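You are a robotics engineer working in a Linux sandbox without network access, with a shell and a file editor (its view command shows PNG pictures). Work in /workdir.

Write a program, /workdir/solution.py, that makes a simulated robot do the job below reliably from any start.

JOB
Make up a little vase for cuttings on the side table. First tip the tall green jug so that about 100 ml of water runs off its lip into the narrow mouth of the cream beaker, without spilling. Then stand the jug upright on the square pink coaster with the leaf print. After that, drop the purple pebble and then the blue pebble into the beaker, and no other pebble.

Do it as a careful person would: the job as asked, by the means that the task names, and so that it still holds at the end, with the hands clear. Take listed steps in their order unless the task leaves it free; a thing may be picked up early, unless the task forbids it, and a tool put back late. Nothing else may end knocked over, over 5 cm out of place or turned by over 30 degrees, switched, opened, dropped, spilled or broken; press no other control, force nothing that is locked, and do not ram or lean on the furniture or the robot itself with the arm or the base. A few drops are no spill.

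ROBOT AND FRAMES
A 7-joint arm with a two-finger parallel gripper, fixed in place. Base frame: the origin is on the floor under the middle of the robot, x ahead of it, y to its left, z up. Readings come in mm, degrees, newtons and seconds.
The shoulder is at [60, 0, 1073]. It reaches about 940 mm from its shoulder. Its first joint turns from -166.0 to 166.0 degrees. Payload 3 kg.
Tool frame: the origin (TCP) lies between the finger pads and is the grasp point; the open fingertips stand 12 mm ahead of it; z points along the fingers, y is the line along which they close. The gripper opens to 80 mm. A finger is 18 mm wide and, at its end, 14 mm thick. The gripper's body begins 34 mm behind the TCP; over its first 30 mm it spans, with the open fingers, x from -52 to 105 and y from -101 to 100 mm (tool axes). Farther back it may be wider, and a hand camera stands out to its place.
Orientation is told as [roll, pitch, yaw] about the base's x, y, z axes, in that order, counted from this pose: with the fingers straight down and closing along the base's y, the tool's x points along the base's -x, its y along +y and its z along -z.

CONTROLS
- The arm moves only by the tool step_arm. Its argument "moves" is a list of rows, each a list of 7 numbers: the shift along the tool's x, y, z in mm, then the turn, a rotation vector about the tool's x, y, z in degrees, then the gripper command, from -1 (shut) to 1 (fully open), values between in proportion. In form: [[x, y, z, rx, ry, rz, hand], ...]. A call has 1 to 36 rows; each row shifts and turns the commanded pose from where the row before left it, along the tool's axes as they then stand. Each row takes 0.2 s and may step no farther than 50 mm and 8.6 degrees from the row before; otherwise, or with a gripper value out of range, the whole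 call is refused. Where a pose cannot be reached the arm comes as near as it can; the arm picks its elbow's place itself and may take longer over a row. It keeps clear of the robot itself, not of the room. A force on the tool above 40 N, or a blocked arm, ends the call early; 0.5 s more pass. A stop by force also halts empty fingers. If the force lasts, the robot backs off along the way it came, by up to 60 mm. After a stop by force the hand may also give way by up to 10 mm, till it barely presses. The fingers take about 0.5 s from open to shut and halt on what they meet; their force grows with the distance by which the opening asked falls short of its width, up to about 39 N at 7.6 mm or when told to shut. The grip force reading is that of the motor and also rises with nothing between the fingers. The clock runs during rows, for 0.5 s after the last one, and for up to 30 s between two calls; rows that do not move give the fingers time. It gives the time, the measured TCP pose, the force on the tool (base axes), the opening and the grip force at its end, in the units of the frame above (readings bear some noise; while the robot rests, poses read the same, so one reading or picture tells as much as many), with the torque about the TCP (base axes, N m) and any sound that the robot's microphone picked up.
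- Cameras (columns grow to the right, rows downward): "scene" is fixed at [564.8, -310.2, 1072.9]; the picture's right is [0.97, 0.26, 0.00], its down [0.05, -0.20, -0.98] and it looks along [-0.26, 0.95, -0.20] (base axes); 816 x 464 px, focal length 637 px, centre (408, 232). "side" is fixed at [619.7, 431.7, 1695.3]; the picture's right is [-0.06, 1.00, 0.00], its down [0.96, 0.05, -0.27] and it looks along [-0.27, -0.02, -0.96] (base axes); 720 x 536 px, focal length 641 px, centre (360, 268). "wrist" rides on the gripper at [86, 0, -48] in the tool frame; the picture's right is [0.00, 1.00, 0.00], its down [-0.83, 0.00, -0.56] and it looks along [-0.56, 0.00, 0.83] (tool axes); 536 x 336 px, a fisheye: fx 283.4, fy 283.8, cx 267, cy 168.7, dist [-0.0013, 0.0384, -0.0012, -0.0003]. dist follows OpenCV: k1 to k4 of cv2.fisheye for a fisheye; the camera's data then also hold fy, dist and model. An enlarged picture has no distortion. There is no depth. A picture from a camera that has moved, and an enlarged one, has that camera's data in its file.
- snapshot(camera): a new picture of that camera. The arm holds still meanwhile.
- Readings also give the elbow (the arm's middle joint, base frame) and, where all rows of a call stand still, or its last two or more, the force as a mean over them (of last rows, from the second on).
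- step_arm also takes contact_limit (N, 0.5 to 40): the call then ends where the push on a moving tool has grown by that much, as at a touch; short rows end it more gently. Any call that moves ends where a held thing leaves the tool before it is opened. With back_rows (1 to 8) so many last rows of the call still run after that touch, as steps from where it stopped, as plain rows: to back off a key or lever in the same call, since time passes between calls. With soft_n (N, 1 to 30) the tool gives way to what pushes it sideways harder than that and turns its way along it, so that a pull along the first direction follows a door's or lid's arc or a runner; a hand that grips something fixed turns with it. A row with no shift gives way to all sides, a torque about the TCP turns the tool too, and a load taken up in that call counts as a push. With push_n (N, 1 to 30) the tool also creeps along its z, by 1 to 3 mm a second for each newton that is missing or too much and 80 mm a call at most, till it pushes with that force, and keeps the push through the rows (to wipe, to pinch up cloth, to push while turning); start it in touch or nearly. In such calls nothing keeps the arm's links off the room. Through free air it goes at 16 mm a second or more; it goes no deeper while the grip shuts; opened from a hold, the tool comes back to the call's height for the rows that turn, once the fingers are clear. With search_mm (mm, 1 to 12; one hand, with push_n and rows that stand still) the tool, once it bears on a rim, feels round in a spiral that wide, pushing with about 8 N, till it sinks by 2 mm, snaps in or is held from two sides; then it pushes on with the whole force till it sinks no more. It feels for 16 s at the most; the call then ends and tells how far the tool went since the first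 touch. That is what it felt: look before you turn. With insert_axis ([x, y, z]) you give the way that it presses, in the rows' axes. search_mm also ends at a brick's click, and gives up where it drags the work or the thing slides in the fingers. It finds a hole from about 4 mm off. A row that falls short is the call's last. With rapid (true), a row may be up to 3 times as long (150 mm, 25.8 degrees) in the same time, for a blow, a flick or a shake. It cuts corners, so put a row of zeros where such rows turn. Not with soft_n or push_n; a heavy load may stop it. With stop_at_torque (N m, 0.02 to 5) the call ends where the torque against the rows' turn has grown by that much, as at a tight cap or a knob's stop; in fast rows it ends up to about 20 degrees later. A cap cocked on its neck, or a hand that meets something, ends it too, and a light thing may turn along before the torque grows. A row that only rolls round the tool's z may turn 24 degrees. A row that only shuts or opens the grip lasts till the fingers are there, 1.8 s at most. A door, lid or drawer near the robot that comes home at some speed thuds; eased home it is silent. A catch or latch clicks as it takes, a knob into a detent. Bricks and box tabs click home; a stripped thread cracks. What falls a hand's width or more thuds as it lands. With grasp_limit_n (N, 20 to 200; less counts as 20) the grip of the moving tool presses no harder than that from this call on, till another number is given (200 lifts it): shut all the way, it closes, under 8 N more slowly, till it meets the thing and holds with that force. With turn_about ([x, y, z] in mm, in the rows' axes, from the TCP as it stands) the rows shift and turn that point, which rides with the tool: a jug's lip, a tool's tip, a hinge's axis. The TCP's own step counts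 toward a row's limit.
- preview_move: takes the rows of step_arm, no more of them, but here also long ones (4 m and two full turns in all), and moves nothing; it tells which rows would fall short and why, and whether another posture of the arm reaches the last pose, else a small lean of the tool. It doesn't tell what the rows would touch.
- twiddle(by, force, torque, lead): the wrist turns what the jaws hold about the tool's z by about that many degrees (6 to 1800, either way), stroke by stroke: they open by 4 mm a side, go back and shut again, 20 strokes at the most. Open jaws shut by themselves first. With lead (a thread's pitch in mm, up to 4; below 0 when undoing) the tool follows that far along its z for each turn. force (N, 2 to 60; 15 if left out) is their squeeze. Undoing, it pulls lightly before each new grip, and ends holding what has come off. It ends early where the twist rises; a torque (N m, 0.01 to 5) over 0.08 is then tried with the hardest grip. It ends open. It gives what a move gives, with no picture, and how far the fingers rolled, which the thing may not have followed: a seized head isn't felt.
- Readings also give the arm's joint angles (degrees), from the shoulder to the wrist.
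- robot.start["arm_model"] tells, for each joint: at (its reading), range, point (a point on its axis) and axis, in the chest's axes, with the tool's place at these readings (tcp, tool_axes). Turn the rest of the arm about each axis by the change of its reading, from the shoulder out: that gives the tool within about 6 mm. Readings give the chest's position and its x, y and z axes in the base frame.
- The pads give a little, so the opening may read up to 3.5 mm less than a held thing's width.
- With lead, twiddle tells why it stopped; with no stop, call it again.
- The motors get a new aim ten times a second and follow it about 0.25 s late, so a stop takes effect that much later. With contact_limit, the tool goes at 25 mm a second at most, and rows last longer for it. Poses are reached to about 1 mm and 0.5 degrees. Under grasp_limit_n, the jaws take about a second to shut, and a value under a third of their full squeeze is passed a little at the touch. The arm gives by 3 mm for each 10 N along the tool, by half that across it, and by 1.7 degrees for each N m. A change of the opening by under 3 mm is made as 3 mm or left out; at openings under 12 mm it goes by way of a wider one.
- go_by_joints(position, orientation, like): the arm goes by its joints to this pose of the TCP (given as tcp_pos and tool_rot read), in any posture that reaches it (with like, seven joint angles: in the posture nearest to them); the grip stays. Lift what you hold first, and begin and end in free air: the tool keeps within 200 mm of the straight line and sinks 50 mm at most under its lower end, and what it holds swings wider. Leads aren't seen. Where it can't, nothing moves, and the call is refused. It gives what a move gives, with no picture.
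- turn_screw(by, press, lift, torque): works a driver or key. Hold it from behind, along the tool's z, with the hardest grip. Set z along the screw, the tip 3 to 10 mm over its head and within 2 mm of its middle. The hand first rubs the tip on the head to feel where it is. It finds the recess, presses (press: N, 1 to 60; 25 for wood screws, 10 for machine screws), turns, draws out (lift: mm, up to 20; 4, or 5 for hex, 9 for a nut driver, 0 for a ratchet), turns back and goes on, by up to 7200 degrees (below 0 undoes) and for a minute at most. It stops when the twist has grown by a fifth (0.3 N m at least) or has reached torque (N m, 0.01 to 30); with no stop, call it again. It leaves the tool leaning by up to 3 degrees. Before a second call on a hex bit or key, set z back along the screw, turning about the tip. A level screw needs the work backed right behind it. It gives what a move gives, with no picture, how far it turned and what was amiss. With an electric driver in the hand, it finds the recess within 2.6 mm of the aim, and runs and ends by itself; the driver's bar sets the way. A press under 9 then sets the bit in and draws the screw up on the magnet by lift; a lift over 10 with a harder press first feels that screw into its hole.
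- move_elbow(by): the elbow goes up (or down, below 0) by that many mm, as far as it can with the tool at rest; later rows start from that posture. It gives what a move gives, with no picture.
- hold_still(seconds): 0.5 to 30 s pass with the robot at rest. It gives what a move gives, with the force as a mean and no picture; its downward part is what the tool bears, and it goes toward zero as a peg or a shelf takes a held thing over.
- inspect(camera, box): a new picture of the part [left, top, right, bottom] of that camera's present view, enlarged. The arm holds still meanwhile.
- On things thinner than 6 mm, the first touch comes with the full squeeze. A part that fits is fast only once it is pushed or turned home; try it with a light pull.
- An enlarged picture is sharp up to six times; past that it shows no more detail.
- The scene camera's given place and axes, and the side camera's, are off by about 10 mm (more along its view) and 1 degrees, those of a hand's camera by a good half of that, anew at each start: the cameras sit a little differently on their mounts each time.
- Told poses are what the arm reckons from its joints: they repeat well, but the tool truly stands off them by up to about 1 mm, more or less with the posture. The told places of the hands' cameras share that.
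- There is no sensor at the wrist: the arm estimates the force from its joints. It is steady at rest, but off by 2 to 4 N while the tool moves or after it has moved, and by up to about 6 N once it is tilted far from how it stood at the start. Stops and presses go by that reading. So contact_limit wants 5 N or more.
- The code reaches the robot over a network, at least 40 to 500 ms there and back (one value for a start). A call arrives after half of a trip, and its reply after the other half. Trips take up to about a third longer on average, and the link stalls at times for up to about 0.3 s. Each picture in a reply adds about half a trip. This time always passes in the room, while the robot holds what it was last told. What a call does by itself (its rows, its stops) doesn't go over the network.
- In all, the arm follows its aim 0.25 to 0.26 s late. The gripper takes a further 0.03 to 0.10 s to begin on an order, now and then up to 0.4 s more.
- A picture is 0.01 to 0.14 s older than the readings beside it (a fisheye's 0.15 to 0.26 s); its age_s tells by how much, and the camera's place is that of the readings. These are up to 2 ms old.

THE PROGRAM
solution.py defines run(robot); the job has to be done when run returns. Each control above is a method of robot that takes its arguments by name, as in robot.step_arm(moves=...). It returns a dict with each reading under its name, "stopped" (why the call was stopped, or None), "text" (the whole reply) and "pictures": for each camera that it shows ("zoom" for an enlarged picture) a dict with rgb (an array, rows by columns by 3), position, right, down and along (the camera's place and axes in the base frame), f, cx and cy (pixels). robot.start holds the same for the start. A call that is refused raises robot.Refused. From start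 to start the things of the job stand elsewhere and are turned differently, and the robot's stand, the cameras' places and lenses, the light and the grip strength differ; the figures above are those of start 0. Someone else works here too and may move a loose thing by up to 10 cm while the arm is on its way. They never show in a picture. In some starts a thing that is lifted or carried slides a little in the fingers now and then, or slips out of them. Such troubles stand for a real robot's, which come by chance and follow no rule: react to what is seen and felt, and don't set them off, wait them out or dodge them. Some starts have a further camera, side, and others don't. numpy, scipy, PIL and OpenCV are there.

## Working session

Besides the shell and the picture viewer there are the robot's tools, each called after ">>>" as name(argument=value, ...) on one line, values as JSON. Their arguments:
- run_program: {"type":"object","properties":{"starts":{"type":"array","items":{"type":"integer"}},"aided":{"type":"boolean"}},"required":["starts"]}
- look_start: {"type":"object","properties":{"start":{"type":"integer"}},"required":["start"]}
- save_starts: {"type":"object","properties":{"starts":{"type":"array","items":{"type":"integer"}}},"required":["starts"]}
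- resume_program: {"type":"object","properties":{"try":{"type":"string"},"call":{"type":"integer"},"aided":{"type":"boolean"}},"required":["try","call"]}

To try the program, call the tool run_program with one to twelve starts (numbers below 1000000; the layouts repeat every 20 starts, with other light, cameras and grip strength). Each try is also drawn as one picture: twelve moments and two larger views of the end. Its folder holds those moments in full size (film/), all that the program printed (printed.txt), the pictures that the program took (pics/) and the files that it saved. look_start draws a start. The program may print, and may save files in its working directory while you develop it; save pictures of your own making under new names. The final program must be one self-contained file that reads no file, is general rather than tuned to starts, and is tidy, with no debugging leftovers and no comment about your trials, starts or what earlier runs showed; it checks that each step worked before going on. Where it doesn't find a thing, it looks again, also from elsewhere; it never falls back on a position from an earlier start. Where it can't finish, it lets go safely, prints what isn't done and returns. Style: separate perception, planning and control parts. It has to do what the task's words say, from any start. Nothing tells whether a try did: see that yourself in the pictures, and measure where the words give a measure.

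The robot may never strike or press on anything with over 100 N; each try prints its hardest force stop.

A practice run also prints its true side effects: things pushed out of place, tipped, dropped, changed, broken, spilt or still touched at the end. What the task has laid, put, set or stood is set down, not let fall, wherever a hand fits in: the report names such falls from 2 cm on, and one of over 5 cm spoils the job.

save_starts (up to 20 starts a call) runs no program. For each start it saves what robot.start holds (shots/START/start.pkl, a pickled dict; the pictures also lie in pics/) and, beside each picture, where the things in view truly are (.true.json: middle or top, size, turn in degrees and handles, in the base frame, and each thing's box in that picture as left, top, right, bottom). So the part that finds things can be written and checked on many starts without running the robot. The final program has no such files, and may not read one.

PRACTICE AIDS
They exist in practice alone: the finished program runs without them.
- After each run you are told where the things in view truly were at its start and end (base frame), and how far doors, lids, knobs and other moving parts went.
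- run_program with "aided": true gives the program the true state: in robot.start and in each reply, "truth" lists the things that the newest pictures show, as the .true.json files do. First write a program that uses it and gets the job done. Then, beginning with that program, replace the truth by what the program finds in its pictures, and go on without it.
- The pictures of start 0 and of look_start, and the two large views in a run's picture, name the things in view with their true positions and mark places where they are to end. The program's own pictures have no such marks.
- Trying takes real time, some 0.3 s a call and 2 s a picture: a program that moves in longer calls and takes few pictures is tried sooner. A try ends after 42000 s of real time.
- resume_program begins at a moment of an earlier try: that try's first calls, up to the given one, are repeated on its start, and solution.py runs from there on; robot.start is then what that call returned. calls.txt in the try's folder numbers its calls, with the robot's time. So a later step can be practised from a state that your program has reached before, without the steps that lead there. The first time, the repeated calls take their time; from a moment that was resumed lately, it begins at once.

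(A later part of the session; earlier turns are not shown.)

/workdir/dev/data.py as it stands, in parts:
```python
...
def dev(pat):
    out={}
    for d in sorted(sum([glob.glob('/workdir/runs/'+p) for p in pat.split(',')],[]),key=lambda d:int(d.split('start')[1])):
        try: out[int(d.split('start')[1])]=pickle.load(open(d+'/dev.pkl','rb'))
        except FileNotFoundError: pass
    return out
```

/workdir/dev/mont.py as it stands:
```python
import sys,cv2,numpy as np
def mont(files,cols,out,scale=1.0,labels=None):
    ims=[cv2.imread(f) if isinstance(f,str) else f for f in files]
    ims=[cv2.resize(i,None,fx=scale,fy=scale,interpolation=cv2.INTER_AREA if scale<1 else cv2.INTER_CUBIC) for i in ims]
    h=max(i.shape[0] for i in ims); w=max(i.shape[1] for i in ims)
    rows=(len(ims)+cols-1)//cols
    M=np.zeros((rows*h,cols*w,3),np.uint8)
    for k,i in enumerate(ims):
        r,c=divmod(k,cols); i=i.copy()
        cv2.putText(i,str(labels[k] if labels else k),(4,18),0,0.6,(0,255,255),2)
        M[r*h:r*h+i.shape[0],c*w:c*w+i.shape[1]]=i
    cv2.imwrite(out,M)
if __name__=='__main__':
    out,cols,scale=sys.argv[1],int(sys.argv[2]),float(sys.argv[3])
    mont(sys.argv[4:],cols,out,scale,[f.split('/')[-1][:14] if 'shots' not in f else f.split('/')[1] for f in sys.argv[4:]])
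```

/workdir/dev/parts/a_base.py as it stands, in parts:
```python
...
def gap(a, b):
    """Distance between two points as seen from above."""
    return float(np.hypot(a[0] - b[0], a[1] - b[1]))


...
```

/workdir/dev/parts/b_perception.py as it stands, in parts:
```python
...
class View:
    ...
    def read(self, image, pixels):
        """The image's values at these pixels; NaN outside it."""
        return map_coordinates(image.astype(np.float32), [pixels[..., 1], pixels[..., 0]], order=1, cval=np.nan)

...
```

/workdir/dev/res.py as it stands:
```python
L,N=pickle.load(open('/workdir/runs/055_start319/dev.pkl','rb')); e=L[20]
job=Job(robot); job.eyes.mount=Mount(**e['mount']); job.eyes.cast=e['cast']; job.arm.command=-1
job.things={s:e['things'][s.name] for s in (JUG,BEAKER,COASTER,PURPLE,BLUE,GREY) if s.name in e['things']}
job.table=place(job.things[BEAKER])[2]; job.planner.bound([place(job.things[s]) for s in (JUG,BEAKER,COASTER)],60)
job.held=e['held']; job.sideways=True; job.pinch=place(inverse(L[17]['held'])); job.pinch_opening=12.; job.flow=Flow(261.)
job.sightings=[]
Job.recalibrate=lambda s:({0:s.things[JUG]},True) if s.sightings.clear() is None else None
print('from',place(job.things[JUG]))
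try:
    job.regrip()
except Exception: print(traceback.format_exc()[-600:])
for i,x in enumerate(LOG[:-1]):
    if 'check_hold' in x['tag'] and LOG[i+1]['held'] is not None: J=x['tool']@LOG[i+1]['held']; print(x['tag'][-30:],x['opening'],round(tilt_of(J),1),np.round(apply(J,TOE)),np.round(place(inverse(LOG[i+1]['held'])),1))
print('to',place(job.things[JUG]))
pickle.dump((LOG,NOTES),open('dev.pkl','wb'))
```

```bash
cd /workdir && cat dev/parts/a_base.py dev/parts/c_planning.py
```

```text
"""Pour 100 ml from the jug into the beaker, stand the jug on the coaster, drop in two pebbles.

Lengths are in mm, angles in degrees, and poses are 4 x 4 matrices in the robot's base frame.
"""
from contextlib import suppress
from itertools import takewhile

import cv2
import numpy as np
from scipy.ndimage import gaussian_filter1d, map_coordinates
from scipy.optimize import brentq
from scipy.spatial.transform import Rotation
from scipy.stats import trim_mean

# ---------------------------------------------------------------------------------------------
# Geometry and the shapes of the things
# ---------------------------------------------------------------------------------------------

AHEAD, LEFT, UP = np.eye(3)
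TOOL_DOWN = np.diag([-1.0, 1.0, -1.0])

# The jug's frame: origin in the middle of its foot, x toward the handle. Profiles are (r, z).
JUG_WALL = np.array([[65.0, 0.5], [62.0, 80.5], [44.7, 170.2], [55.0, 230.0]])
JUG_INSIDE = np.array([[62.4, 3.0], [59.5, 80.5], [42.2, 170.2], [52.5, 230.0]])
JUG_HANDLE = np.array([[70, 197], [96, 191], [105, 183], [111.5, 173], [109, 156], [98, 135], [81, 97]])
HANDLE_RADIUS = 6.3
HANDLE_ARM = np.array([0.891, 0.0, -0.454])  # the direction of its top arm
HANDLE_GRIP = np.array([91.1, 0.0, 179.4])
JUG_HEIGHT, JUG_RADIUS, JUG_SIDE_AREA = 230.0, 65.0, 24500.0
LIP = np.array([-55.0, 0.0, JUG_HEIGHT])
TOE = np.array([-JUG_RADIUS, 0.0, 0.0])

BEAKER_HEIGHT, BEAKER_RADIUS, BEAKER_MOUTH = 85.0, 38.0, 32.4
BEAKER_INSIDE = np.array([[26.7, 8.0], [31.0, 14.0], [33.7, 27.0], [33.4, 60.0], [32.4, 85.0]])
COASTER_HEIGHT, COASTER_SIDE = 5.0, 95.0
PEBBLE_SIZE = np.array([36.0, 27.0, 19.0])

TARGET_ML = 100.0


class Trouble(Exception):
    """A step did not work out."""


class FellShort(Trouble):
    """The arm did not get to a pose."""


def unit(v):
    return v / np.linalg.norm(v, axis=-1, keepdims=True)


def heading(degrees):
    a = np.radians(degrees)
    return np.stack([np.cos(a), np.sin(a), np.zeros_like(a)], axis=-1)


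def bearing(v):
    return float(np.degrees(np.arctan2(v[1], v[0])))


def wrap(degrees):
    return (degrees + 180.0) % 360.0 - 180.0


def gap(a, b):
    """Distance between two points as seen from above."""
    return float(np.hypot(a[0] - b[0], a[1] - b[1]))


def spin(vector):
    """Rotation matrix of a rotation vector in degrees."""
    return Rotation.from_rotvec(np.radians(vector)).as_matrix()


def spin_vector(matrix):
    return np.degrees(Rotation.from_matrix(matrix).as_rotvec())


def axes_from(z, x):
    z = unit(z)
    x = unit(x - z * (x @ z))
    return np.column_stack([x, np.cross(z, x), z])


def pose(axes, at, point=np.zeros(3)):
    """The pose with these axes that has its own `point` at the place `at`."""
    result = np.eye(4)
    result[:3, :3], result[:3, 3] = axes, at - axes @ point
    return result


def standing(at, yaw):
    return pose(spin(UP * yaw), at)


def apply(transform, points):
    return points @ transform[:3, :3].T + transform[:3, 3]


def inverse(transform):
    return np.linalg.inv(transform)


def shifted(transform, by):
    return pose(transform[:3, :3], place(transform) + by)


def backed(tool, distance):
    """The tool's pose drawn back along its fingers."""
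    return shifted(tool, -distance * tool[:3, 2])


def between(start, end, part, pivot=np.zeros(3)):
    """The pose a part of the way from one pose to another, on which its point `pivot` goes straight."""
    turn = spin_vector(start[:3, :3].T @ end[:3, :3])
    return pose(start[:3, :3] @ spin(turn * part), apply(start, pivot) * (1 - part) + apply(end, pivot) * part, pivot)


def place(transform):
    return transform[:3, 3]


def yaw_of(transform):
    return bearing(transform[:3, 0])


def tilt_of(transform):
    return float(np.degrees(np.arccos(np.clip(transform[2, 2], -1, 1))))


def volume(inside, level):
    """The ml that an upright vessel with the profile `inside` holds up to a level."""
    heights = np.linspace(inside[0, 1], level, 50)
    return float(np.pi * np.mean(np.interp(heights, inside[:, 1], inside[:, 0]) ** 2) * (level - inside[0, 1]) / 1000)


# ---------------------------------------------------------------------------------------------
# Planning
# ---------------------------------------------------------------------------------------------

CAMERA_ON_TOOL = pose(axes_from(np.array([-0.562, 0.0, 0.827]), LEFT), np.array([86.0, 0.0, -48.0]))
HANDLE_OPENING, MOUTH_OPENING, PEBBLE_OPENING = 34.0, 40.0, 50.0
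ROW_SECONDS, MAX_TILT = 0.2, 100.0
EASY_YAW, MAX_TWIST = 225.0, 145.0  # of a hand that points down, counted from the outward bearing

# Balls (x, y, z, radius) that enclose the palm, its block, the camera and the wrist.
HAND_BALLS = np.array([[0, y, z, 25] for y in np.linspace(-78, 78, 7) for z in (-57, -85)]
                      + [[-36, 0, -64, 20], [-36, 0, -88, 20], [88, 0, -58, 26], [55, 0, -80, 20]]
                      + [[0, 0, z, 50] for z in (-135, -175, -215)], dtype=float)
# The corners of a box round the robot's stand.
STAND_LOW, STAND_HIGH = np.array([-200.0, -135.0, 0.0]), np.array([175.0, 235.0, 745.0])
# Upright cylinders (x and z of the foot, radius, height) that enclose each thing, in its own frame.
POSTS = {JUG: [(0, 0, JUG_RADIUS, 100), (0, 100, 56, 130), (78, 60, 14, 145), (103, 125, 15, 75)],
         BEAKER: [(0, 0, BEAKER_RADIUS, BEAKER_HEIGHT)], COASTER: [],
         **{pebble: [(0, 0, 16, PEBBLE_SIZE[2])] for pebble in PEBBLES}}


def handle_grip():
    """The tool in the jug's frame: it pinches the handle's top arm from above and below.

    The arm crosses the pads diagonally, for the longest bearing, and close to the handle's
    corner, so that the lower arm leans on a finger once the jug is tipped.
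    """
    return backed(pose(axes_from(-LEFT - HANDLE_ARM, HANDLE_ARM - LEFT), HANDLE_GRIP), 0.5)


def tipped(point, at, toward, tilt):
    """The jug tipped toward a bearing, with its own `point` at the place `at`."""
    return pose(spin(UP * (toward + 180)) @ spin(-LEFT * tilt), at, point)


def camera_pose(eye, target, top_toward):
    """The tool's pose whose camera looks from `eye` at `target`, its picture's top toward a bearing."""
    return pose(axes_from(target - eye, heading(top_toward - 90)), eye) @ inverse(CAMERA_ON_TOOL)


def hand_down(at, camera_toward):
    return pose(axes_from(-UP, heading(camera_toward)), at)


def lift_off(jug):
    """Jug poses that tip it on its toe before lifting, so that the table bears it while it hangs worst."""
    toward = yaw_of(jug) + 180
    toe = apply(jug, TOE)
    return [tipped(TOE, toe - heading(toward) * back + UP * up, toward, tilt)
            for back, up, tilt in ((20, 2.5, 14), (30, 6, 26), (30, 130, 30))]


def set_down(spot, handle):
    """Jug poses from the carrying height until it stands on `spot`; it hangs upright only when nearly down."""
    toe = apply(standing(spot, handle), TOE)
    return [tipped(TOE, toe + UP * up, handle + 180, tilt)
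            for up, tilt in ((140, 26), (90, 24), (24, 16), (10, 6), (4, 2), (-1, 0))]


def pouring(beaker, toward, tilt, roll=0.0):
    """The jug with its lip over the near side of the beaker's mouth, as low as its foot allows.

    With a `roll` about its axis, its weight draws the handle deeper between the fingers.
    """
    above = 4 + 4 * max(0.0, 81 - tilt)
    lip = place(beaker) + UP * (BEAKER_HEIGHT + above) - heading(toward) * 20
    return tipped(LIP, lip, toward, tilt) @ standing(np.zeros(3), roll)


def peeking(spot, toward, ahead, aside, tilt):
    """The jug held so that the hand's camera sees `spot` past its left side."""
    return tipped(LIP, spot + heading(toward) * ahead + heading(toward - 90) * aside + UP * 200, toward, tilt)


def drop_aim(sunk):
    """Where to let a pebble fall, from the beaker's middle, and a vector across which it is best held.

    It is not to glance off a pebble that lies flat in there and jolt the beaker: it lands squarely
    on one near the middle, and with only its end on one that lies near the wall.
    """
    offset = sunk[0][0] if sunk and sunk[0][1] else np.zeros(3)
    return (offset, offset) if np.linalg.norm(offset) < 11 else (np.zeros(3), np.cross(UP, offset))


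def posts_round(shape, thing):
    """Upright cylinders (foot, radius, height) that enclose a standing thing."""
    return [(apply(thing, np.array([out, 0.0, up])), radius, height) for out, up, radius, height in POSTS[shape]]


def best_of(choices, rate, ceiling):
    """Of (cost, choice) pairs the choice whose rating, up to `ceiling`, most exceeds its cost; and that rating."""
    best, best_rating, best_score = None, -np.inf, -np.inf
    for cost, choice in sorted(choices, key=lambda pair: pair[0]):
        if ceiling - cost <= best_score:
            break
        rating = min(ceiling, rate(choice))
        if rating - cost > best_score:
            best, best_rating, best_score = choice, rating, rating - cost
    return best, best_rating


class Flow:
    """The water in the jug: a pool that runs over the neck as over a weir."""
    HEADS = np.linspace(0.0, 30.0, 16)
    RATE = 2.1  # ml a second when the water stands 1 mm over the weir
    TRUST = 0.45  # the share of a portion's error that is put down to the jug's fill
    # The course of a portion, a row each: 0 is the tilt at which it begins and 1 its peak.
    COURSE = np.array([0.04, 0.14, 0.28, 0.44, 0.6, 0.75, 0.87, 0.96, *[1.0] * 8,
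                       0.8, 0.5, 0.24, 0.03, -0.12, -0.22, -0.28, -0.3])

    def __init__(self, ml):
        self.ml = ml

    @staticmethod
    def pool(tilt, heads):
        """The ml in the tipped jug when the water stands that high over the weir."""
        sin, cos = np.sin(np.radians(tilt)), np.cos(np.radians(tilt))
        weir = (JUG_INSIDE[2:] @ [-sin, cos]).max()
        z = np.arange(JUG_INSIDE[0, 1] + 0.5, JUG_INSIDE[2 if tilt > 80 else 3, 1])
        radius = np.interp(z, JUG_INSIDE[:, 1], JUG_INSIDE[:, 0])
        wet = np.clip((weir + np.asarray(heads)[..., None] - z * cos) / sin / radius, -1, 1)
        return (radius ** 2 * (np.arccos(-wet) + wet * np.sqrt(1 - wet ** 2))).sum(axis=-1) / 1000

    def onset(self):
        """The tilt at which the water reaches the weir."""
        return brentq(lambda tilt: self.pool(tilt, 0.0) - max(self.ml, 5.0), 30, 110)

    def tilts(self, first, peak):
        """The tilts of one portion, a row each."""
        return first + (peak - first) * self.COURSE

    def poured(self, ml, tilts):
        """How much of `ml` runs out while the jug goes through these tilts."""
        left = ml
        for tilt in np.interp(np.arange(0, len(tilts), 0.25), np.arange(len(tilts)), tilts):
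            head = np.interp(left, self.pool(tilt, self.HEADS), self.HEADS)
            left -= min(left, self.RATE * head ** 1.5 * ROW_SECONDS / 4)
        return ml - left

    def portion(self, first, wanted):
        """The tilts, from `first` on, that pour the wanted ml."""
        def excess(peak):
            return self.poured(self.ml, self.tilts(first, peak)) - wanted

        return self.tilts(first, brentq(excess, first, MAX_TILT, xtol=0.01) if excess(MAX_TILT) > 0 else MAX_TILT)

    def learn(self, tilts, came):
        """Reckons the water that is left from the ml that came out in a portion."""
        implied = brentq(lambda ml: self.poured(ml, tilts) - max(came, 1.0), 0, 2000, xtol=0.1)
        far_off = came < 3 and self.poured(self.ml, tilts) > 30
        self.ml += (1.0 if far_off else self.TRUST) * (implied - self.ml) - came


class Kinematics:
    """The arm's joints, from the model that the robot gives."""

    def __init__(self, start):
        model = start["arm_model"]
        chest = pose(np.array(start["chest axes"], dtype=float).T, np.array(start["chest position"], dtype=float))
        self.zero = np.array(model["at"], dtype=float)
        self.low, self.high = np.array(model["range"], dtype=float).T
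        self.points = apply(chest, np.array(model["point"], dtype=float))
        self.axes = unit(np.array(model["axis"], dtype=float)) @ chest[:3, :3].T
        tool_axes = Rotation.from_matrix(np.array(model["tool_axes"]).T).as_matrix()
        self.tool = chest @ pose(tool_axes, np.array(model["tcp"], dtype=float))

    def forward(self, joints):
        """The tool's pose, and a point and the axis of each joint."""
        chain, points, axes = np.eye(4), [], []
        for turn, point, axis in zip(spin(self.axes * (joints - self.zero)[:, None]), self.points, self.axes):
            points.append(apply(chain, point))
            axes.append(chain[:3, :3] @ axis)
            chain = chain @ pose(turn, point, point)
        return chain @ self.tool, np.array(points), np.array(axes)

    def solve(self, target, joints, rounds=24):
        """Joint angles near `joints` for a pose, and their room to the limits (below 0: out of reach)."""
        middle, half = (self.high + self.low) / 2, (self.high - self.low) / 2
        for left in range(rounds, 0, -1):
            tool, points, axes = self.forward(joints)
            miss = np.r_[(place(target) - place(tool)) / 300,
                         np.radians(spin_vector(target[:3, :3] @ tool[:3, :3].T))]
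            jacobian = np.vstack([np.cross(axes, place(tool) - points).T / 300, axes.T])
            pseudo = jacobian.T @ np.linalg.inv(jacobian @ jacobian.T + 1e-3 * np.eye(6))
            centring = -0.3 * ((joints - middle) / half) ** 5 * (left > 5)
            step = pseudo @ miss + (np.eye(7) - pseudo @ jacobian) @ centring
            step *= 0.35 / max(0.35, np.abs(step).max())
            joints = np.clip(joints + np.degrees(step), self.low, self.high)
        error = 300 * np.linalg.norm(miss)
        return joints, -error if error > 1.5 else float(np.minimum(joints - self.low, self.high - joints).min())


class Planner:
    """Chooses among poses by the room that they leave to the joints' limits and to the things."""

    def __init__(self, start):
        self.arm = Kinematics(start)
        self.shoulder = self.arm.points[1]
        self.limit = np.inf

    def bound(self, points, margin):
        """Whatever lies more than `margin` farther out than these points counts as a wall."""
        self.limit = max(gap(point, self.shoulder) for point in points) + margin

    def outward(self, point):
        return bearing(point - self.shoulder)

    def within_reach(self, point, reach):
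        """The point, drawn toward the shoulder if it lies farther out than `reach`."""
        return point - heading(self.outward(point)) * max(0.0, gap(point, self.shoulder) - reach)

    def clear_of_wall(self, jug):
        """The carried jug's pose, drawn back until its lip stays within bounds, and raised by as much."""
        lip = apply(jug, LIP)
        back = self.within_reach(lip, self.limit) - lip
        return shifted(jug, back + UP * np.linalg.norm(back))

    def twist(self, tool):
        """How far a hand that points down is turned from the middle of its last joint's range."""
        return wrap(yaw_of(tool) - self.outward(place(tool)) - EASY_YAW)

    def route(self, start, end):
        """Poses from one pose of the hand, pointing down, to another, the way round that the wrist allows."""
        first, last = self.twist(start), self.twist(end)
        if abs(last - first) < 100:
            return [end]
        middle = (place(start) + place(end)) / 2
        return [hand_down(middle, self.outward(middle) + EASY_YAW + (first + last) / 2), end]

    def posture(self, tool, sideways):
        """Joint angles and their room for a pose, with the hand either sideways, as at the handle, or pointing down."""
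        outward = self.outward(place(tool))
        if sideways:
            guess = [outward - 40, 45, 20, 125, 90, 95, -100]
        else:
            guess = [outward, 20, 0, 105, 0, 55, -45 - self.twist(tool)]
        return self.arm.solve(tool, np.array(guess, dtype=float))

    def room(self, tool, table, posts, opening=None, jug=None, sideways=False):
        """A score for a pose: up to 40 with room all round, below 0 if it touches or is out of reach.

        `posts` are upright cylinders (foot, radius, height); `jug` is the pose of a carried jug.
        """
        joints, margin = self.posture(tool, sideways or jug is not None)
        if margin < 0:
            return margin - 100
        _, points, _ = self.arm.forward(joints)
        centres = [apply(tool, HAND_BALLS[:, :3]), np.linspace(points[5], points[3], 4)]
        radii = [HAND_BALLS[:, 3], np.full(4, 60.0)]
        above_table = (np.vstack(centres)[:, 2] - np.hstack(radii)).min() - table
        if opening is not None:
            fingers = [[0, side * (opening / 2 + out), z] for side in (-1, 1) for out, z in ((8, 2), (13, -20))]
            centres.append(apply(tool, np.array(fingers)))
            radii.append([10, 14, 10, 14])
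        if jug is not None:
            centres.append(apply(jug, np.array([UP * 30, LIP])))
            radii.append([JUG_RADIUS + 5, 0])
        centres, radii = np.vstack(centres), np.hstack(radii)
        distances = [np.linalg.norm(centres - np.clip(centres, STAND_LOW, STAND_HIGH), axis=1),
                     self.limit - np.linalg.norm((centres - self.shoulder)[:, :2], axis=1)]
        for foot, radius, height in posts:
            x, y, z = (centres - foot).T
            distances.append(np.hypot(np.maximum(0, np.hypot(x, y) - radius), z - np.clip(z, 0, height)))
        return min(40.0, 2.5 * margin, 2 * above_table, (np.array(distances) - radii).min())

    def viewpoint(self, spot, height, twist, slant=0.0, backs=(0, 60, -60, 120, 180)):
        """A pose for looking down at a spot on the table, with the hand twisted about as asked.

        The eye stands `slant` toward its picture's top, and by one of `backs` toward the robot.
        """
        outward = self.outward(spot)

        def looking(turn, back):
            top = outward + EASY_YAW + turn
            return camera_pose(spot + UP * height + heading(top) * slant - heading(outward) * back, spot, top)

        tool, room = best_of([(0.1 * abs(turn - twist) + 0.15 * abs(back - backs[0]), looking(turn, back))
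                              for turn in {float(np.clip(twist, -125, 125)), *range(-120, 121, 40)} for back in backs],
                             lambda tool: 2 * self.room(tool, spot[2], []), 50)
        if room < 0:
            raise Trouble("the camera cannot be brought over the spot")
        return tool

    def peek_bearing(self, spot, held, ahead, aside, tilt):
        """The bearing toward which the jug is best held for a look past it at a spot."""
        def room(toward):
            jug = peeking(spot, toward, ahead, aside, tilt)
            return self.room(jug @ inverse(held), spot[2], [], jug=jug)

        return best_of([(0.2 * abs(turn - 5), self.outward(spot) + turn) for turn in range(-15, 50, 10)], room, 30)[0]

    def handle_room(self, jug, posts):
        grip = jug @ handle_grip()
        return min(self.room(tool, place(jug)[2], posts, sideways=True) for tool in (grip, backed(grip, 35)))

    def best_handle(self, spot, posts, offsets, liked, keep_off=()):
        """The handle's bearing at which a jug on `spot` is best held, and its score.

        The handle is kept away from the points `keep_off`, where the hand has to get later.
        """
        def score(offset):
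            jug = standing(spot, self.outward(spot) + offset)
            crowding = sum(max(0, 170 - gap(apply(jug, HANDLE_GRIP), point)) for point in keep_off)
            return self.handle_room(jug, posts) - 0.15 * abs(offset - liked) - 0.2 * crowding

        offset = max(offsets, key=score)
        return self.outward(spot) + offset, self.handle_room(standing(spot, self.outward(spot) + offset), posts)

    def jug_turn(self, jug, beaker, posts):
        """By how much to turn the jug where it stands before its handle can be taken."""
        offset = (yaw_of(jug) - self.outward(place(jug))) % 360
        if 160 <= offset <= 245 and self.handle_room(jug, posts) > 15:
            return 0.0
        handle, score = self.best_handle(place(jug), posts, range(170, 250, 15), 205)
        if score < 0:
            raise Trouble("there is no room to take the jug's handle")
        turn = wrap(handle - yaw_of(jug))
        to_beaker = (bearing(place(beaker) - place(jug)) - yaw_of(jug)) * np.sign(turn) % 360
        if gap(place(jug), place(beaker)) < 135 and to_beaker < abs(turn) and abs(turn) > 70:
            turn -= 360 * np.sign(turn)
        return turn if abs(turn) > 5 else 0.0

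    def pour_bearing(self, beaker, held):
        """The bearing toward which the jug is best tipped over the beaker."""
        def room(toward):
            jugs = pouring(beaker, toward, 76), pouring(beaker, toward, 97), peeking(place(beaker), toward, 45, 115, 74)
            return min(self.room(jug @ inverse(held), place(beaker)[2], [], jug=jug) for jug in jugs)

        outward = self.outward(place(beaker))
        toward, rating = best_of([(0.15 * abs(turn - 15), outward + turn) for turn in range(-5, 60, 10)], room, 40)
        if rating < -5:
            raise Trouble("the jug cannot be tipped over the beaker")
        return toward

    def pebble_grip(self, pebble, posts):
        """The tool's pose at a pebble: across its width if there is room, else turned or leaning."""
        table, easy = place(pebble)[2], self.outward(place(pebble)) + EASY_YAW

        def gripping(turn, lean):
            axes = hand_down(UP, yaw_of(pebble) + turn)[:3, :3] @ spin(LEFT * lean)
            lowest = 12 * np.cos(np.radians(lean)) + 9 * abs(np.sin(np.radians(lean)))
            return pose(axes, place(pebble) + UP * (lowest + 2.5) - 5 * axes[:, 2] * [1, 1, 0])

        def rate(tool):
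            room = min(self.room(backed(tool, back), table, posts, PEBBLE_OPENING) for back in (0, 50, 100))
            return min(room, 2 * room - 12)

        def cost(turn, lean):
            lengthwise, askew = np.abs(np.sin(np.radians([turn, 2 * turn])))
            return 12 * lengthwise + 3 * askew + 0.3 * abs(lean) + 0.02 * abs(wrap(yaw_of(pebble) + turn - easy))

        tool, rating = best_of([(cost(turn, lean), gripping(turn, lean))
                                for turn in range(0, 360, 15) for lean in (0, 16, -16, 24, 32, 45)
                                if abs(wrap(yaw_of(pebble) + turn - easy)) < MAX_TWIST], rate, 22)
        if rating < -36:
            raise Trouble("there is no room to take the pebble")
        return tool

    def draw_in(self, grip, middle, posts):
        """Poses that draw a gripped pebble, just off the table, away from its edge as far as there is room."""
        def room(tool):
            pebble = min(gap(place(tool), foot) - radius for foot, radius, _ in posts) - PEBBLE_SIZE[0] / 2
            hand = (self.room(backed(tool, back), middle[2], posts, PEBBLE_OPENING) for back in (0, 60))
            return min(pebble - 15, *hand)

        start = shifted(grip, UP * 4)
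        needed, ends = np.clip(room(start), 4, 12), [start]
        for aside in (0, -25, 25, -50, 50):
            way = heading(bearing(middle - place(grip)) + aside)
            ends += takewhile(lambda tool: room(tool) >= needed, (shifted(start, way * mm) for mm in range(15, 91, 15)))
        return start, min(ends, key=lambda tool: max(80.0, gap(place(tool), middle)))

    def pebble_drop(self, beaker, sunk, grip, pebble, posts):
        """The tool's pose that holds a pebble level, as it lay, at the beaker's rim."""
        aim, across = drop_aim(sunk)

        def choice(twist):
            turn = self.outward(beaker) + EASY_YAW + twist - yaw_of(grip)
            cost = 0.1 * abs(twist - self.twist(grip)) + 2 * abs(across @ heading(yaw_of(pebble) + turn))
            return cost, pose(spin(UP * turn), beaker + aim + UP * (BEAKER_HEIGHT + 1.5), place(pebble)) @ grip

        return best_of(map(choice, (self.twist(grip), *np.linspace(-MAX_TWIST, MAX_TWIST, 21))),
                       lambda drop: self.room(drop, beaker[2], posts), 30)[0]

    def crossing(self, start, end, table, posts):
        """Poses from one pose of the hand, pointing down, to another, at the lowest height that is free."""
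        for height in (140, 220, 290):
            first, last = (shifted(tool, UP * max(0.0, table + height - place(tool)[2])) for tool in (start, end))
            poses = [first, *self.route(first, last)]
            way = [between(a, b, part) for a, b in zip(poses, poses[1:]) for part in (0.2, 0.4, 0.6, 0.8, 1.0)]
            if all(self.room(tool, table, posts, PEBBLE_OPENING) > 12 for tool in way):
                break
        return [*poses, end]
```

```bash
cd /workdir && cat dev/parts/d_control.py && sed -n 330,477p dev/parts/b_perception.py
```

```text
# ---------------------------------------------------------------------------------------------
# Control
# ---------------------------------------------------------------------------------------------

MAX_ROWS, FULL_OPENING = 36, 80.0


class Arm:
    """Moves the tool through poses and keeps the latest readings."""

    def __init__(self, robot):
        self.robot = robot
        self.readings = robot.start
        self.command = 1.0

    @property
    def tool(self):
        axes = Rotation.from_euler("xyz", self.readings["tool_rot"], degrees=True).as_matrix() @ TOOL_DOWN
        return pose(axes, np.array(self.readings["tcp_pos"], dtype=float))

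    @property
    def opening(self):
        return self.readings["opening"]

    def call(self, control, **arguments):
        try:
            return getattr(self.robot, control)(**arguments)
        except self.robot.Refused as refusal:
            raise FellShort(f"the robot refused a call: {refusal}") from refusal

    def drive(self, control, **arguments):
        self.readings = self.call(control, **arguments)
        if self.readings["stopped"]:
            raise Trouble(self.readings["stopped"].split(";")[0])

    def row(self, start, end):
        step = inverse(start) @ end
        return [float(v) for v in (*place(step), *spin_vector(step[:3, :3]), self.command)]

    def leg(self, start, end, speed, turn_rate, pivot, ramp):
        """The poses, one to a row, that carry the tool's point `pivot` in a straight line.

        With a `ramp`, it gathers and loses speed over that many rows and fits into one call.
        """
        turn = np.linalg.norm(spin_vector(start[:3, :3].T @ end[:3, :3]))
        length = np.linalg.norm(apply(end, pivot) - apply(start, pivot))
        swing = np.radians(turn) * np.linalg.norm(pivot)
        seconds = max(length / speed, turn / turn_rate, (length + swing) / 240)
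        count = max(1, int(np.ceil(seconds / ROW_SECONDS - 1e-6)))
        rows = np.arange(min(count + ramp, MAX_ROWS) if ramp else count)
        paces = 0.5 + np.minimum(np.minimum(rows, rows[::-1]), ramp)
        return [between(start, end, part, pivot) for part in np.cumsum(paces) / paces.sum()]

    def follow(self, poses, **options):
        """Runs through poses, one to a row."""
        poses = [self.tool, *poses]
        rows = [self.row(start, end) for start, end in zip(poses, poses[1:])]
        for first in range(0, len(rows), MAX_ROWS):
            self.drive("step_arm", moves=rows[first:first + MAX_ROWS], **options)

    def move(self, *targets, speed=200.0, turn_rate=40.0, pivot=np.zeros(3), ramp=0, exact=False, **options):
        """Goes through the targets and checks that it arrived; with `exact` it trims what is left."""
        poses = [self.tool]
        for target in targets:
            poses += self.leg(poses[-1], target, speed, turn_rate, pivot, ramp)
        self.follow(poses[1:], **options)
        if self.miss(targets[-1]) > (1.2 if exact else 5.0):
            self.follow(self.leg(self.tool, targets[-1], speed / 2, turn_rate / 2, pivot, ramp), **options)
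        if self.miss(targets[-1]) > 10.0:
            raise FellShort("the arm fell short of its aim")

    def miss(self, target):
        step = inverse(self.tool) @ target
        return max(np.linalg.norm(place(step)), 2 * np.linalg.norm(spin_vector(step[:3, :3])))

    def swing(self, target, joints):
        """Goes by the joints, for large turns of the hand in free air."""
        angles = Rotation.from_matrix(target[:3, :3] @ TOOL_DOWN.T).as_euler("xyz", degrees=True)
        self.drive("go_by_joints", position=place(target).tolist(), orientation=angles.tolist(), like=joints.tolist())

    def set_opening(self, opening):
        """Sets the opening that the fingers take during the next move."""
        self.command = 2 * opening / FULL_OPENING - 1

    def grip(self, opening, rows=4, **options):
        self.set_opening(opening)
        self.follow([self.tool] * rows, **options)

    def rest(self, seconds):
        self.drive("hold_still", seconds=seconds)


class Eyes:
    """Takes pictures, and corrects those of the hand's camera by what is known of its mount and colours."""

    def __init__(self, arm):
        self.arm = arm
        self.mount, self.cast = Mount(), np.zeros(2)

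    def corrected(self, picture):
        view = View(picture, self.arm.tool, self.cast)
        view.camera = self.mount.camera(view)
        return view

    def look(self):
        self.arm.rest(0.5)
        return self.corrected(self.arm.call("snapshot", camera="wrist")["pictures"]["wrist"])

    def zoom(self, view, point, radius):
        return self.corrected(self.arm.call("inspect", camera="wrist", box=view.box(point, radius))["pictures"]["zoom"])

    def scene(self):
        return View(self.arm.call("snapshot", camera="scene")["pictures"]["scene"])


    redness, blueness = (cv2.blur(tint - np.median(tint[grey]), (3, 3)) for tint in (view.redness, view.blueness))
    green = (redness < -0.08) & (blueness < -0.02) & (blueness > -0.3)
    count, labels, stats, _ = cv2.connectedComponentsWithStats(
        cv2.erode((green & (grain < 0.012)).astype(np.uint8), np.ones((11, 11))))
    if count < 2 or stats[1:, cv2.CC_STAT_AREA].max() < 400:
        return None
    seed = (labels == 1 + stats[1:, cv2.CC_STAT_AREA].argmax()).astype(np.uint8)
    rows, columns = np.nonzero(cv2.dilate(seed, np.ones((25, 25))) & green)
    ray = np.r_[(np.array([columns.mean(), rows.mean()]) - view.centre) / view.focal, 1.0]
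    depth = view.focal[0] * np.sqrt(JUG_SIDE_AREA * np.linalg.norm(ray) / len(rows))
    return apply(view.camera, ray * depth) - UP * 0.47 * JUG_HEIGHT


def colour_cast(view, middle):
    """How much redder and bluer than in white light the table looks round a point on it."""
    grid = level_grid(middle, 140)
    tints = np.stack([view.at(view.redness, grid), view.at(view.blueness, grid)], axis=-1).reshape(-1, 2) - WOOD_TINT
    wood = (np.abs(tints) < 0.12).all(axis=1)
    return np.median(tints[wood], axis=0) if wood.mean() > 0.1 else np.zeros(2)


class Mount:
    """How the hand's camera truly sits, compared with what the robot tells.

    `shift` and `turn` are in the tool's axes; `offset` lies between the told places of camera and tool.
    """

    def __init__(self, shift=np.zeros(3), turn=np.zeros(3), offset=np.zeros(3)):
        self.shift, self.turn, self.offset = shift, turn, offset

    def camera(self, view):
        axes = view.tool[:3, :3]
        return pose(spin(axes @ self.turn) @ view.told[:3, :3], place(view.told) - self.offset + axes @ self.shift)


def calibrate(sightings):
    """Fits the camera's mount, the table's height and the things' poses to sightings (view, shape, pose, key).

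    Sightings with the same key show a thing at the same place. Gives the mount, the poses by key, and
    the share of each sighting's outline that agrees.
    """
    views = {sighting[0] for sighting in sightings}
    terms = np.vstack([np.hstack([np.eye(3), view.tool[:3, :3]]) for view in views] + [0.3 * np.eye(6)[:3]])
    apart = np.hstack([place(view.told) - place(view.tool) for view in views] + [np.zeros(3)])
    offset = np.linalg.lstsq(terms, apart, rcond=None)[0][:3]
    guesses = {key: thing for _, _, thing, key in reversed(sightings)}
    table = np.median([place(thing)[2] for _, _, thing, _ in sightings])

    def unpack(x):
        things = {key: moved(thing, dx, dy, table + x[6] - place(thing)[2], turn)
                  for (key, thing), (dx, dy, turn) in zip(guesses.items(), x[7:].reshape(-1, 3))}
        return Mount(x[:3], x[3:6], offset), things

    def model(x):
        mount, things = unpack(x)
        return [inverse(mount.camera(view)) @ things[key] for view, _, _, key in sightings]

    first = [inverse(view.camera) @ moved(thing, 0, 0, 0, 90 * round((yaw_of(guesses[key]) - yaw_of(thing)) / 90))
             for view, _, thing, key in sightings]
    spreads = [8] * 3 + [1] * 3 + [30] + [20, 20, 5] * len(guesses)
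    x, shares = fit([sighting[:2] for sighting in sightings], model, spreads, (3, 4, 2, 2), first)
    return (*unpack(x), shares)


def held_jug(view, held):
    """The jug's pose in the tool's frame, near the pose `held`, and the share of its outline seen there.

    The jug turns about the pinch and slides between the pads, but cannot move across them.
    """
    def slipped(x):
        return pose(spin(x[:3]), x[3:]) @ held

    tool = inverse(view.camera) @ view.tool
    x, (share,) = fit([(view, JUG)], lambda x: [tool @ slipped(x)], [2, 2, 2, 4, 0.15, 4], (24, 14, 8, 4, 2, 2, 2))
    return slipped(x), share


def wall_edge(view, vessel, inside, image, levels):
    """The height among `levels` at which an image falls most on a vessel's inner wall, and by how much.

    `inside` is the wall's profile. The edge is measured on the far side, where the eye sees it best.
    """
    eye = apply(inverse(vessel), place(view.camera))
    around = heading(bearing(-eye) + np.arange(-40.0, 40.0, 0.5))
    wall = around[:, None] * np.interp(levels, inside[:, 1], inside[:, 0])[:, None] + UP * levels[:, None]
    tones = view.at(image, apply(vessel, wall))
    for radius, z in inside[-2:]:
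        crossing = wall + (eye - wall) * (z - wall[..., 2:]) / (eye[2] - wall[..., 2:])
        tones[(np.hypot(crossing[..., 0], crossing[..., 1]) > radius - 1) & (wall[..., 2] < z)] = np.nan
    step = levels[1] - levels[0]
    strips = tones.reshape(-1, 10, len(levels)).mean(axis=1)
    fall = np.nan_to_num(-gaussian_filter1d(strips, 0.6 / step, axis=1, order=1, mode="nearest") * 1.5 / step)
    overall = gaussian_filter1d(fall.mean(axis=0), 0.6 / step)
    close = fall * (np.abs(levels - levels[overall.argmax()]) < 3)
    clear = close.max(axis=1) >= 0.5 * np.median(close.max(axis=1))
    return trim_mean(levels[close.argmax(axis=1)][clear], 0.2), close.max(axis=1).mean()


def jug_fill(view, jug):
    """The water in the standing jug in ml, from the strip of wet wall above its dark floor, or None."""
    floor, contrast = wall_edge(view, jug, JUG_INSIDE, -np.log(view.light), np.arange(-12.0, 20.0, 0.1))
    surface, wetness = wall_edge(view, jug, JUG_INSIDE, view.blueness, np.arange(floor + 6, floor + 50, 0.1))
    level = JUG_INSIDE[0, 1] + surface - floor + FLOOR_SHADE
    return volume(JUG_INSIDE, level) if min(contrast, 4 * wetness) > 0.03 else None


def beaker_fill(view, beaker):
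    """The water in the beaker in ml, from an enlarged view into it, or None."""
    beaker, share = refine(view, BEAKER, beaker, reaches=(14, 8, 5))
    if share < 0.5:
        return None
    surface, wetness = wall_edge(view, beaker, BEAKER_INSIDE, view.blueness - view.redness, np.arange(10.0, 78.0, 0.1))
    return volume(BEAKER_INSIDE, surface) if wetness > 0.04 else 0.0


def sunk_pebbles(view, beaker):
    """Up to two pebbles under the beaker's water, by their colour and their glinting edges in an enlarged view.

    Gives for each its offset from the beaker's middle and whether it lies flat.
    """
    beaker, _ = refine(view, BEAKER, beaker, reaches=(14, 8, 5))
    grid = level_grid(np.zeros(3), 45, 0.5)
    out = np.linalg.norm(grid, axis=-1)
    light, tint = (np.nan_to_num(view.at(cv2.GaussianBlur(image, (0, 0), 1.0), place(beaker) + UP * 14 + grid))
                   for image in (np.log(view.light + 8), view.redness + view.blueness))
    glint = cv2.GaussianBlur(np.clip((light - cv2.medianBlur(light, 5)) / 0.03, 0, 1) * (out < 33), (0, 0), 1.2)
    free, pebbles = out < 22, []

    def size(points, width, yaw):
        return np.linalg.norm(points @ spin(UP * yaw) / [PEBBLE_SIZE[0], width, 1], axis=-1) * 2

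    def match(width, yaw):
        sizes = size(level_grid(np.zeros(3), 24, 0.5), width, yaw)
        edge, core, halo = (part / part.sum() for part in (abs(sizes - 1) < 0.04, sizes < 0.9, abs(sizes - 1.2) < 0.1))
        score = (cv2.filter2D(glint, -1, edge - halo) + cv2.filter2D(tint, -1, core - halo)) * free
        return score.max(), width, yaw, grid.reshape(-1, 3)[score.argmax()]

    for _ in range(2):
        score, width, yaw, offset = max((match(width, yaw) for width in (27, 24, 20) for yaw in range(0, 180, 10)),
                                        key=lambda found: found[0])
        if score < 0.17:
            break
        pebbles.append((offset, width == PEBBLE_SIZE[1]))
        sizes = size(grid - offset, width, yaw)
        glint, free = glint * (sizes > 1.15), free & (sizes > 0.8)
    return pebbles
```

```bash
cd /workdir && cat dev/parts/z_dev.py dev/resume.py dev/res306.py dev/exp4.py; ls runs | tail -30
```

```text
# ---- DEV HOOKS (not in the final program)
import pickle, sys, time, traceback
LOG=[]; NOTES=[]
def _who():
    f=sys._getframe(2); names=[]
    while f is not None:
        if f.f_code.co_name not in ('call','look','zoom','scene','look_down','<lambda>','run','_run','w','<genexpr>','<listcomp>') and 'solution' in f.f_code.co_filename+str(f.f_globals.get('__name__')) or f.f_globals is globals() and f.f_code.co_name not in ('call','look','zoom','scene','look_down','<lambda>','run','_run','w'): names.append(f.f_code.co_name)
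        f=f.f_back
    return '/'.join(names[::-1])
_call=Arm.call
def _logged(self,control,**a):
    r=_call(self,control,**a)
    if control in ('snapshot','inspect'):
        LOG.append(dict(tag=_who()+('/zoom' if control=='inspect' else ''),pic=list(r['pictures'].values())[0],cam=a['camera'],truth=r.get('truth'),tool=self.tool,t=self.readings['time_s'],
                        opening=self.opening,force=self.readings['gripper_force'],q=self.readings['joint angles'],held=JOB.held,mount=vars(JOB.eyes.mount),cast=JOB.eyes.cast,things={k.name:v.copy() for k,v in JOB.things.items()}))
    elif r['stopped']: print('STOP',_who(),r['time_s'],r['stopped'][:90])
    return r
Arm.call=_logged
_tinit=Trouble.__init__
def _t(self,*a): _tinit(self,*a); print('trouble@',_who(),round(JOB.arm.readings['time_s']),str(a[0])[:70])
Trouble.__init__=_t
_jinit=Job.__init__
def _j(self,robot):
    global JOB; JOB=self; _jinit(self,robot)
Job.__init__=_j
def note(**k): NOTES.append(dict(k,t=JOB.arm.readings['time_s'],n=len(LOG)))
def wrapm(cls,name,after):
    f=getattr(cls,name)
    def w(self,*a,**k):
        r=f(self,*a,**k); after(self,r,*a); return r
    setattr(cls,name,w)
wrapm(Job,'gauge_jug',lambda s,r:(note(kind='fill',ml=r),print('fill',round(r),len(s.things),end='; ')))
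wrapm(Job,'gauge_beaker',lambda s,r:(note(kind='level',ml=r[0]),print('lvl',round(r[0]),end='; ')))
wrapm(Job,'pour_portion',lambda s,r,w,t:r is not None and (note(kind='portion',tilts=r,wanted=w,ml=s.flow.ml),print('pour',round(s.flow.ml),round(w),round(r[0],1),round(r.max(),1),end='; ')))
_rg=Job.regrip
def _regrip(s): print('REGRIP',np.round(place(inverse(s.held))-s.pinch,1),end='; '); _rg(s)
Job.regrip=_regrip
wrapm(Job,'pebble_went_in',lambda s,r,*a:print('in',int(r),[(np.round(o[:2]).astype(int).tolist(),int(f)) for o,f in s.sunk],end='; '))
_run=run
def run(robot):
    try: _run(robot)
    except Exception: print(traceback.format_exc()[-900:])
    finally: pickle.dump((LOG,NOTES),open('dev.pkl','wb')); print('t',JOB.arm.readings['time_s'],'F',max(e['force'] for e in LOG))
# dev: on resume run dev/res.py
import os
def slot(name):
    for k in range(99):
        try: os.mkdir('/workdir/tmp/%s%d'%(name,k)); return k
        except FileExistsError: pass
_run2=run
def run(robot):
    if robot.start['time_s']<1: return _run2(robot)
    exec(open('/workdir/dev/res.py').read(),dict(globals(),robot=robot))
G=Job.__init__.__globals__
k=slot('rslot'); mode,ax,ay=eval(open('/workdir/dev/resvar.txt').read())[k]
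e=pickle.load(open('/workdir/runs/055_start306/dev.pkl','rb'))[0][44]
job=Job(robot); job.eyes.mount=Mount(**e['mount']); job.eyes.cast=e['cast']; job.arm.command=2*36/80-1
job.things={s:e['things'][s.name] for s in (JUG,BEAKER,COASTER,BLUE,GREY) if s.name in e['things']}
job.table=place(job.things[BEAKER])[2]; job.planner.bound([place(job.things[s]) for s in (JUG,BEAKER)],60); job.dropped=1
def ins(tr): return ' '.join('%d,%d,%d/%d/%d'%(*(np.array(t['centre'])-[344,610,690]),t.get('tilt') or 0,t['yaw']%180) for t in tr if 'pebble' in t['name'] and gap(t['centre'],[344,610])<36)
G['drop_aim']=lambda s:np.array([ax,ay,0.])
pd=Planner.pebble_drop
if mode=='rad': Planner.pebble_drop=lambda s,b,a,*r:pd(s,b+a,a*0,*r)
v={'par':np.array([2,-12,0.]),'cross':np.array([12,2,0.])}.get(mode)
if v is not None: Planner.pebble_drop=lambda s,b,a,*r:pd(s,b+a-v,v,*r)
import io,contextlib
with contextlib.redirect_stdout(io.StringIO()): job.drop_pebble(BLUE)
r=[x for x in LOG if 'release_pebble' in x['tag']][-1]
print(mode,ax,ay,'rel',ins(r['truth']),'>',ins(LOG[-1]['truth']))
# dev: how soundly does each grip angle hold a pebble (aided, dry)
def run(robot):
    import pickle
    job=Job(robot); arm=job.arm; P=job.planner; job.table=690.
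    tr=robot.start['truth']; TT=lambda n,tr=tr:[t for t in tr if n in t['name']]
    def std(t): return standing(np.array([*t['centre'][:2],690.]),t['yaw'])
    j=TT('jug')[0]; jug=standing(np.array([*j['centre'][:2],690.])-26.5*heading(j['yaw']+90.),j['yaw']+90.)
    bk=std(TT('beaker')[0]); co=std(TT('coaster')[0]); P.bound([place(jug),place(bk),place(co)],60)
    view=job.look_down((place(jug)+place(bk))/2,480); tr=robot.snapshot(camera='wrist')['truth']
    pebs=[std(t) for t in TT('pebble',tr)]
    base=posts_round(JUG,jug)+posts_round(BEAKER,bk)
    def roominess(at,posts): return np.mean([np.clip(P.room(hand_down(at+UP*14.5,P.outward(at)+EASY_YAW+t),690,posts,50),0,15) for t in range(-120,121,30)])
    k=max(range(len(pebs)),key=lambda k:roominess(place(pebs[k]),base)); p=pebs.pop(k)
    posts=base+[q for b in pebs for q in posts_round(BLUE,b)]
    res={t:[] for t in (0,15,30,45,75,90)}; first=True; lost=0
    for n in range(18):
        def options(turn):
            gs=[hand_down(place(p)+UP*14.5,yaw_of(p)+a) for a in (turn,-turn,180+turn,180-turn)]
            gs=[g for g in gs if abs(P.twist(g))<140 and P.room(g,690,posts,50)>5]
            return min(gs,key=lambda g:abs(P.twist(g)-P.twist(arm.tool))) if gs else None
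        for turn in sorted(res,key=lambda t:len(res[t])*(2.5 if t==0 else 1)-0.1*(t==90)):
            g=options(turn)
            if g is not None: break
        else: break
        arm.set_opening(50)
        try:
            if first: job.travel(backed(g,90)); first=False
            else: arm.move(shifted(arm.tool,UP*100),*P.route(shifted(arm.tool,UP*100),backed(g,100)))
            arm.move(backed(g,20)); arm.move(g,speed=50,exact=True); arm.grip(0,5); w0=arm.opening
        except Trouble as e: print('no grip',str(e)[:40]); break
        try:
            arm.move(backed(g,45),speed=90); arm.move(backed(g,90),speed=120); arm.move(backed(g,50),backed(g,90),speed=120); w1=arm.opening
            arm.move(backed(g,1),speed=90); res[turn].append('%.1f'%(w1-w0))
        except Trouble as e: res[turn].append('LOST@%d'%n)
        arm.grip(50); arm.move(backed(g,60))
        ts=[t for t in TT('pebble',robot.snapshot(camera='wrist')['truth']) if gap(t['centre'],place(p))<130 and all(gap(t['centre'],place(b))>10 for b in pebs) and t['centre'][2]>690]
        if not ts: break
        p=std(ts[0])
    print('F',arm.readings['gripper_force'],*['%d:%s'%(t,','.join(r)) for t,r in res.items()])
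    arm.move(job.raised(arm.tool))
102_start310
102_start400
102_start402
102_start405
102_start408
102_start410
102_start418
102_start43
103_start500
103_start501
103_start503
103_start505
103_start508
103_start510
103_start511
103_start512
103_start513
103_start514
103_start515
103_start516
104_start602
104_start604
104_start606
104_start607
104_start609
104_start611
104_start614
104_start617
104_start618
104_start619
```

```bash
cd /workdir && ls runs/104_start614 && sed -n '108,170p' runs/104_start614/calls.txt | cut -c1-170; cat runs/104_start614/printed.txt | cut -c1-300; which gcc g++ cc; python3 -c "import numba" ; nproc
```

```text
calls.txt
film.png
printed.txt
solution.py
108 166.3 s snapshot
109 168.6 s step_arm
110 171.7 s step_arm
111 174.1 s step_arm
112 175.3 s hold_still
113 175.4 s snapshot
114 177.8 s step_arm
115 179.4 s step_arm
116 181.5 s step_arm
117 183.1 s step_arm
118 185.0 s step_arm
119 187.9 s go_by_joints
120 190.2 s step_arm
121 191.3 s hold_still
122 191.5 s snapshot
123 194.2 s step_arm
124 195.4 s hold_still
125 195.5 s snapshot
126 202.2 s step_arm
127 203.4 s hold_still
128 203.6 s snapshot
129 205.1 s step_arm
130 206.3 s hold_still
131 206.4 s snapshot
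132 208.4 s step_arm
133 210.2 s step_arm
134 212.3 s step_arm
135 213.6 s step_arm
136 216.2 s step_arm
137 217.3 s hold_still
138 217.5 s snapshot
139 219.0 s step_arm
140 220.2 s hold_still
141 220.3 s snapshot
142 222.1 s step_arm
143 225.5 s step_arm
144 226.7 s hold_still
145 226.8 s snapshot
146 227.0 s inspect
147 229.6 s step_arm
148 230.7 s hold_still
149 230.8 s snapshot
150 236.7 s step_arm
151 237.9 s hold_still
152 238.0 s snapshot
153 239.6 s step_arm
154 240.7 s hold_still
155 240.8 s snapshot
156 243.0 s step_arm
157 244.8 s step_arm
158 246.2 s step_arm
159 247.4 s step_arm
160 250.1 s step_arm
161 251.2 s hold_still
162 251.4 s snapshot
163 252.9 s step_arm
164 254.1 s hold_still
165 254.2 s snapshot
166 255.9 s step_arm
167 259.0 s step_arm
168 260.1 s hold_still
169 260.3 s snapshot
170 260.5 s inspect
The beaker holds about 105 ml.
The job is done.
2which: no gcc in (/usr/local/sbin:/usr/local/bin:/usr/sbin:/usr/bin:/sbin:/bin)
which: no g++ in (/usr/local/sbin:/usr/local/bin:/usr/sbin:/usr/bin:/sbin:/bin)
which: no cc in (/usr/local/sbin:/usr/local/bin:/usr/sbin:/usr/bin:/sbin:/bin)
Traceback (most recent call last):
  File "<string>", line 1, in <module>
    import numba
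ModuleNotFoundError: No module named 'numba'
```

```bash
cd /workdir && cat dev/load.py && cat > tmp/s1.py <<'E'
exec(open('dev/load.py').read())
import glob,pickle
for f in sorted(glob.glob('runs/05[45]_*/dev.pkl')+glob.glob('runs/101_*/dev.pkl')):
    L,N=pickle.load(open(f,'rb'))
    zs=[e for e in L if 'pebble_went_in' in e['tag'] and 'zoom' in e['tag']]
    out=[]
    for e in zs:
        tr=e.get('truth')
        if tr:
            b=[t for t in tr if 'beaker' in t['name']]
            if b:
                c=np.array(b[0]['centre'])
                out.append([(np.round(np.array(t['centre'])-[c[0],c[1],690]).tolist(),t.get('tilt'),t.get('yaw')) for t in tr if 'pebble' in t['name'] and gap(t['centre'],c)<36])
    print(f[5:17],len(zs),out[:3])
E
python3 tmp/s1.py
```

```text
import sys; sys.path.insert(0,'/workdir/dev')
from data import *
from mont import mont
for _p in ('a_base','b_perception','c_planning','d_control'): exec(compile(open(f'/workdir/dev/parts/{_p}.py').read(),_p,'exec'))
from PIL import Image
def V(e):
    v=View(e['pic'],e['tool'],e['cast']); v.camera=Mount(**e['mount']).camera(v); return v
def sheet(ims,n,name='m',size=None):
    if size: ims=[cv2.resize(i,size,interpolation=cv2.INTER_AREA) for i in ims]
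    ims=list(ims)+[np.zeros_like(ims[0])]*(-len(ims)%n)
    Image.fromarray(np.vstack([np.hstack(ims[i:i+n]) for i in range(0,len(ims),n)]).astype(np.uint8)).save(f'/workdir/tmp/{name}.png')
def dots(im,pts,c=(255,0,0),r=1):
    for p in pts.reshape(-1,2):
        if np.isfinite(p).all() and np.abs(p).max()<1e4: cv2.circle(im,tuple(int(round(x)) for x in p),r,c,-1)
054_start40/ 0 []
054_start43/ 0 []
054_start44/ 0 []
054_start45/ 0 []
054_start47/ 0 []
054_start48/ 0 []
054_start49/ 0 []
054_start51/ 0 []
054_start53/ 0 []
054_start57/ 0 []
054_start58/ 0 []
055_start301 4 []
055_start302 2 []
055_start306 2 []
055_start312 2 []
055_start313 2 []
055_start314 2 []
055_start315 2 []
055_start316 2 []
055_start319 0 []
055_start323 2 []
055_start331 2 []
101_start400 5 []
101_start402 2 []
101_start404 4 []
101_start405 3 []
101_start406 2 []
101_start407 2 []
101_start408 1 []
101_start409 2 []
101_start410 2 []
101_start417 2 []
101_start418 5 []
101_start419 4 []
```

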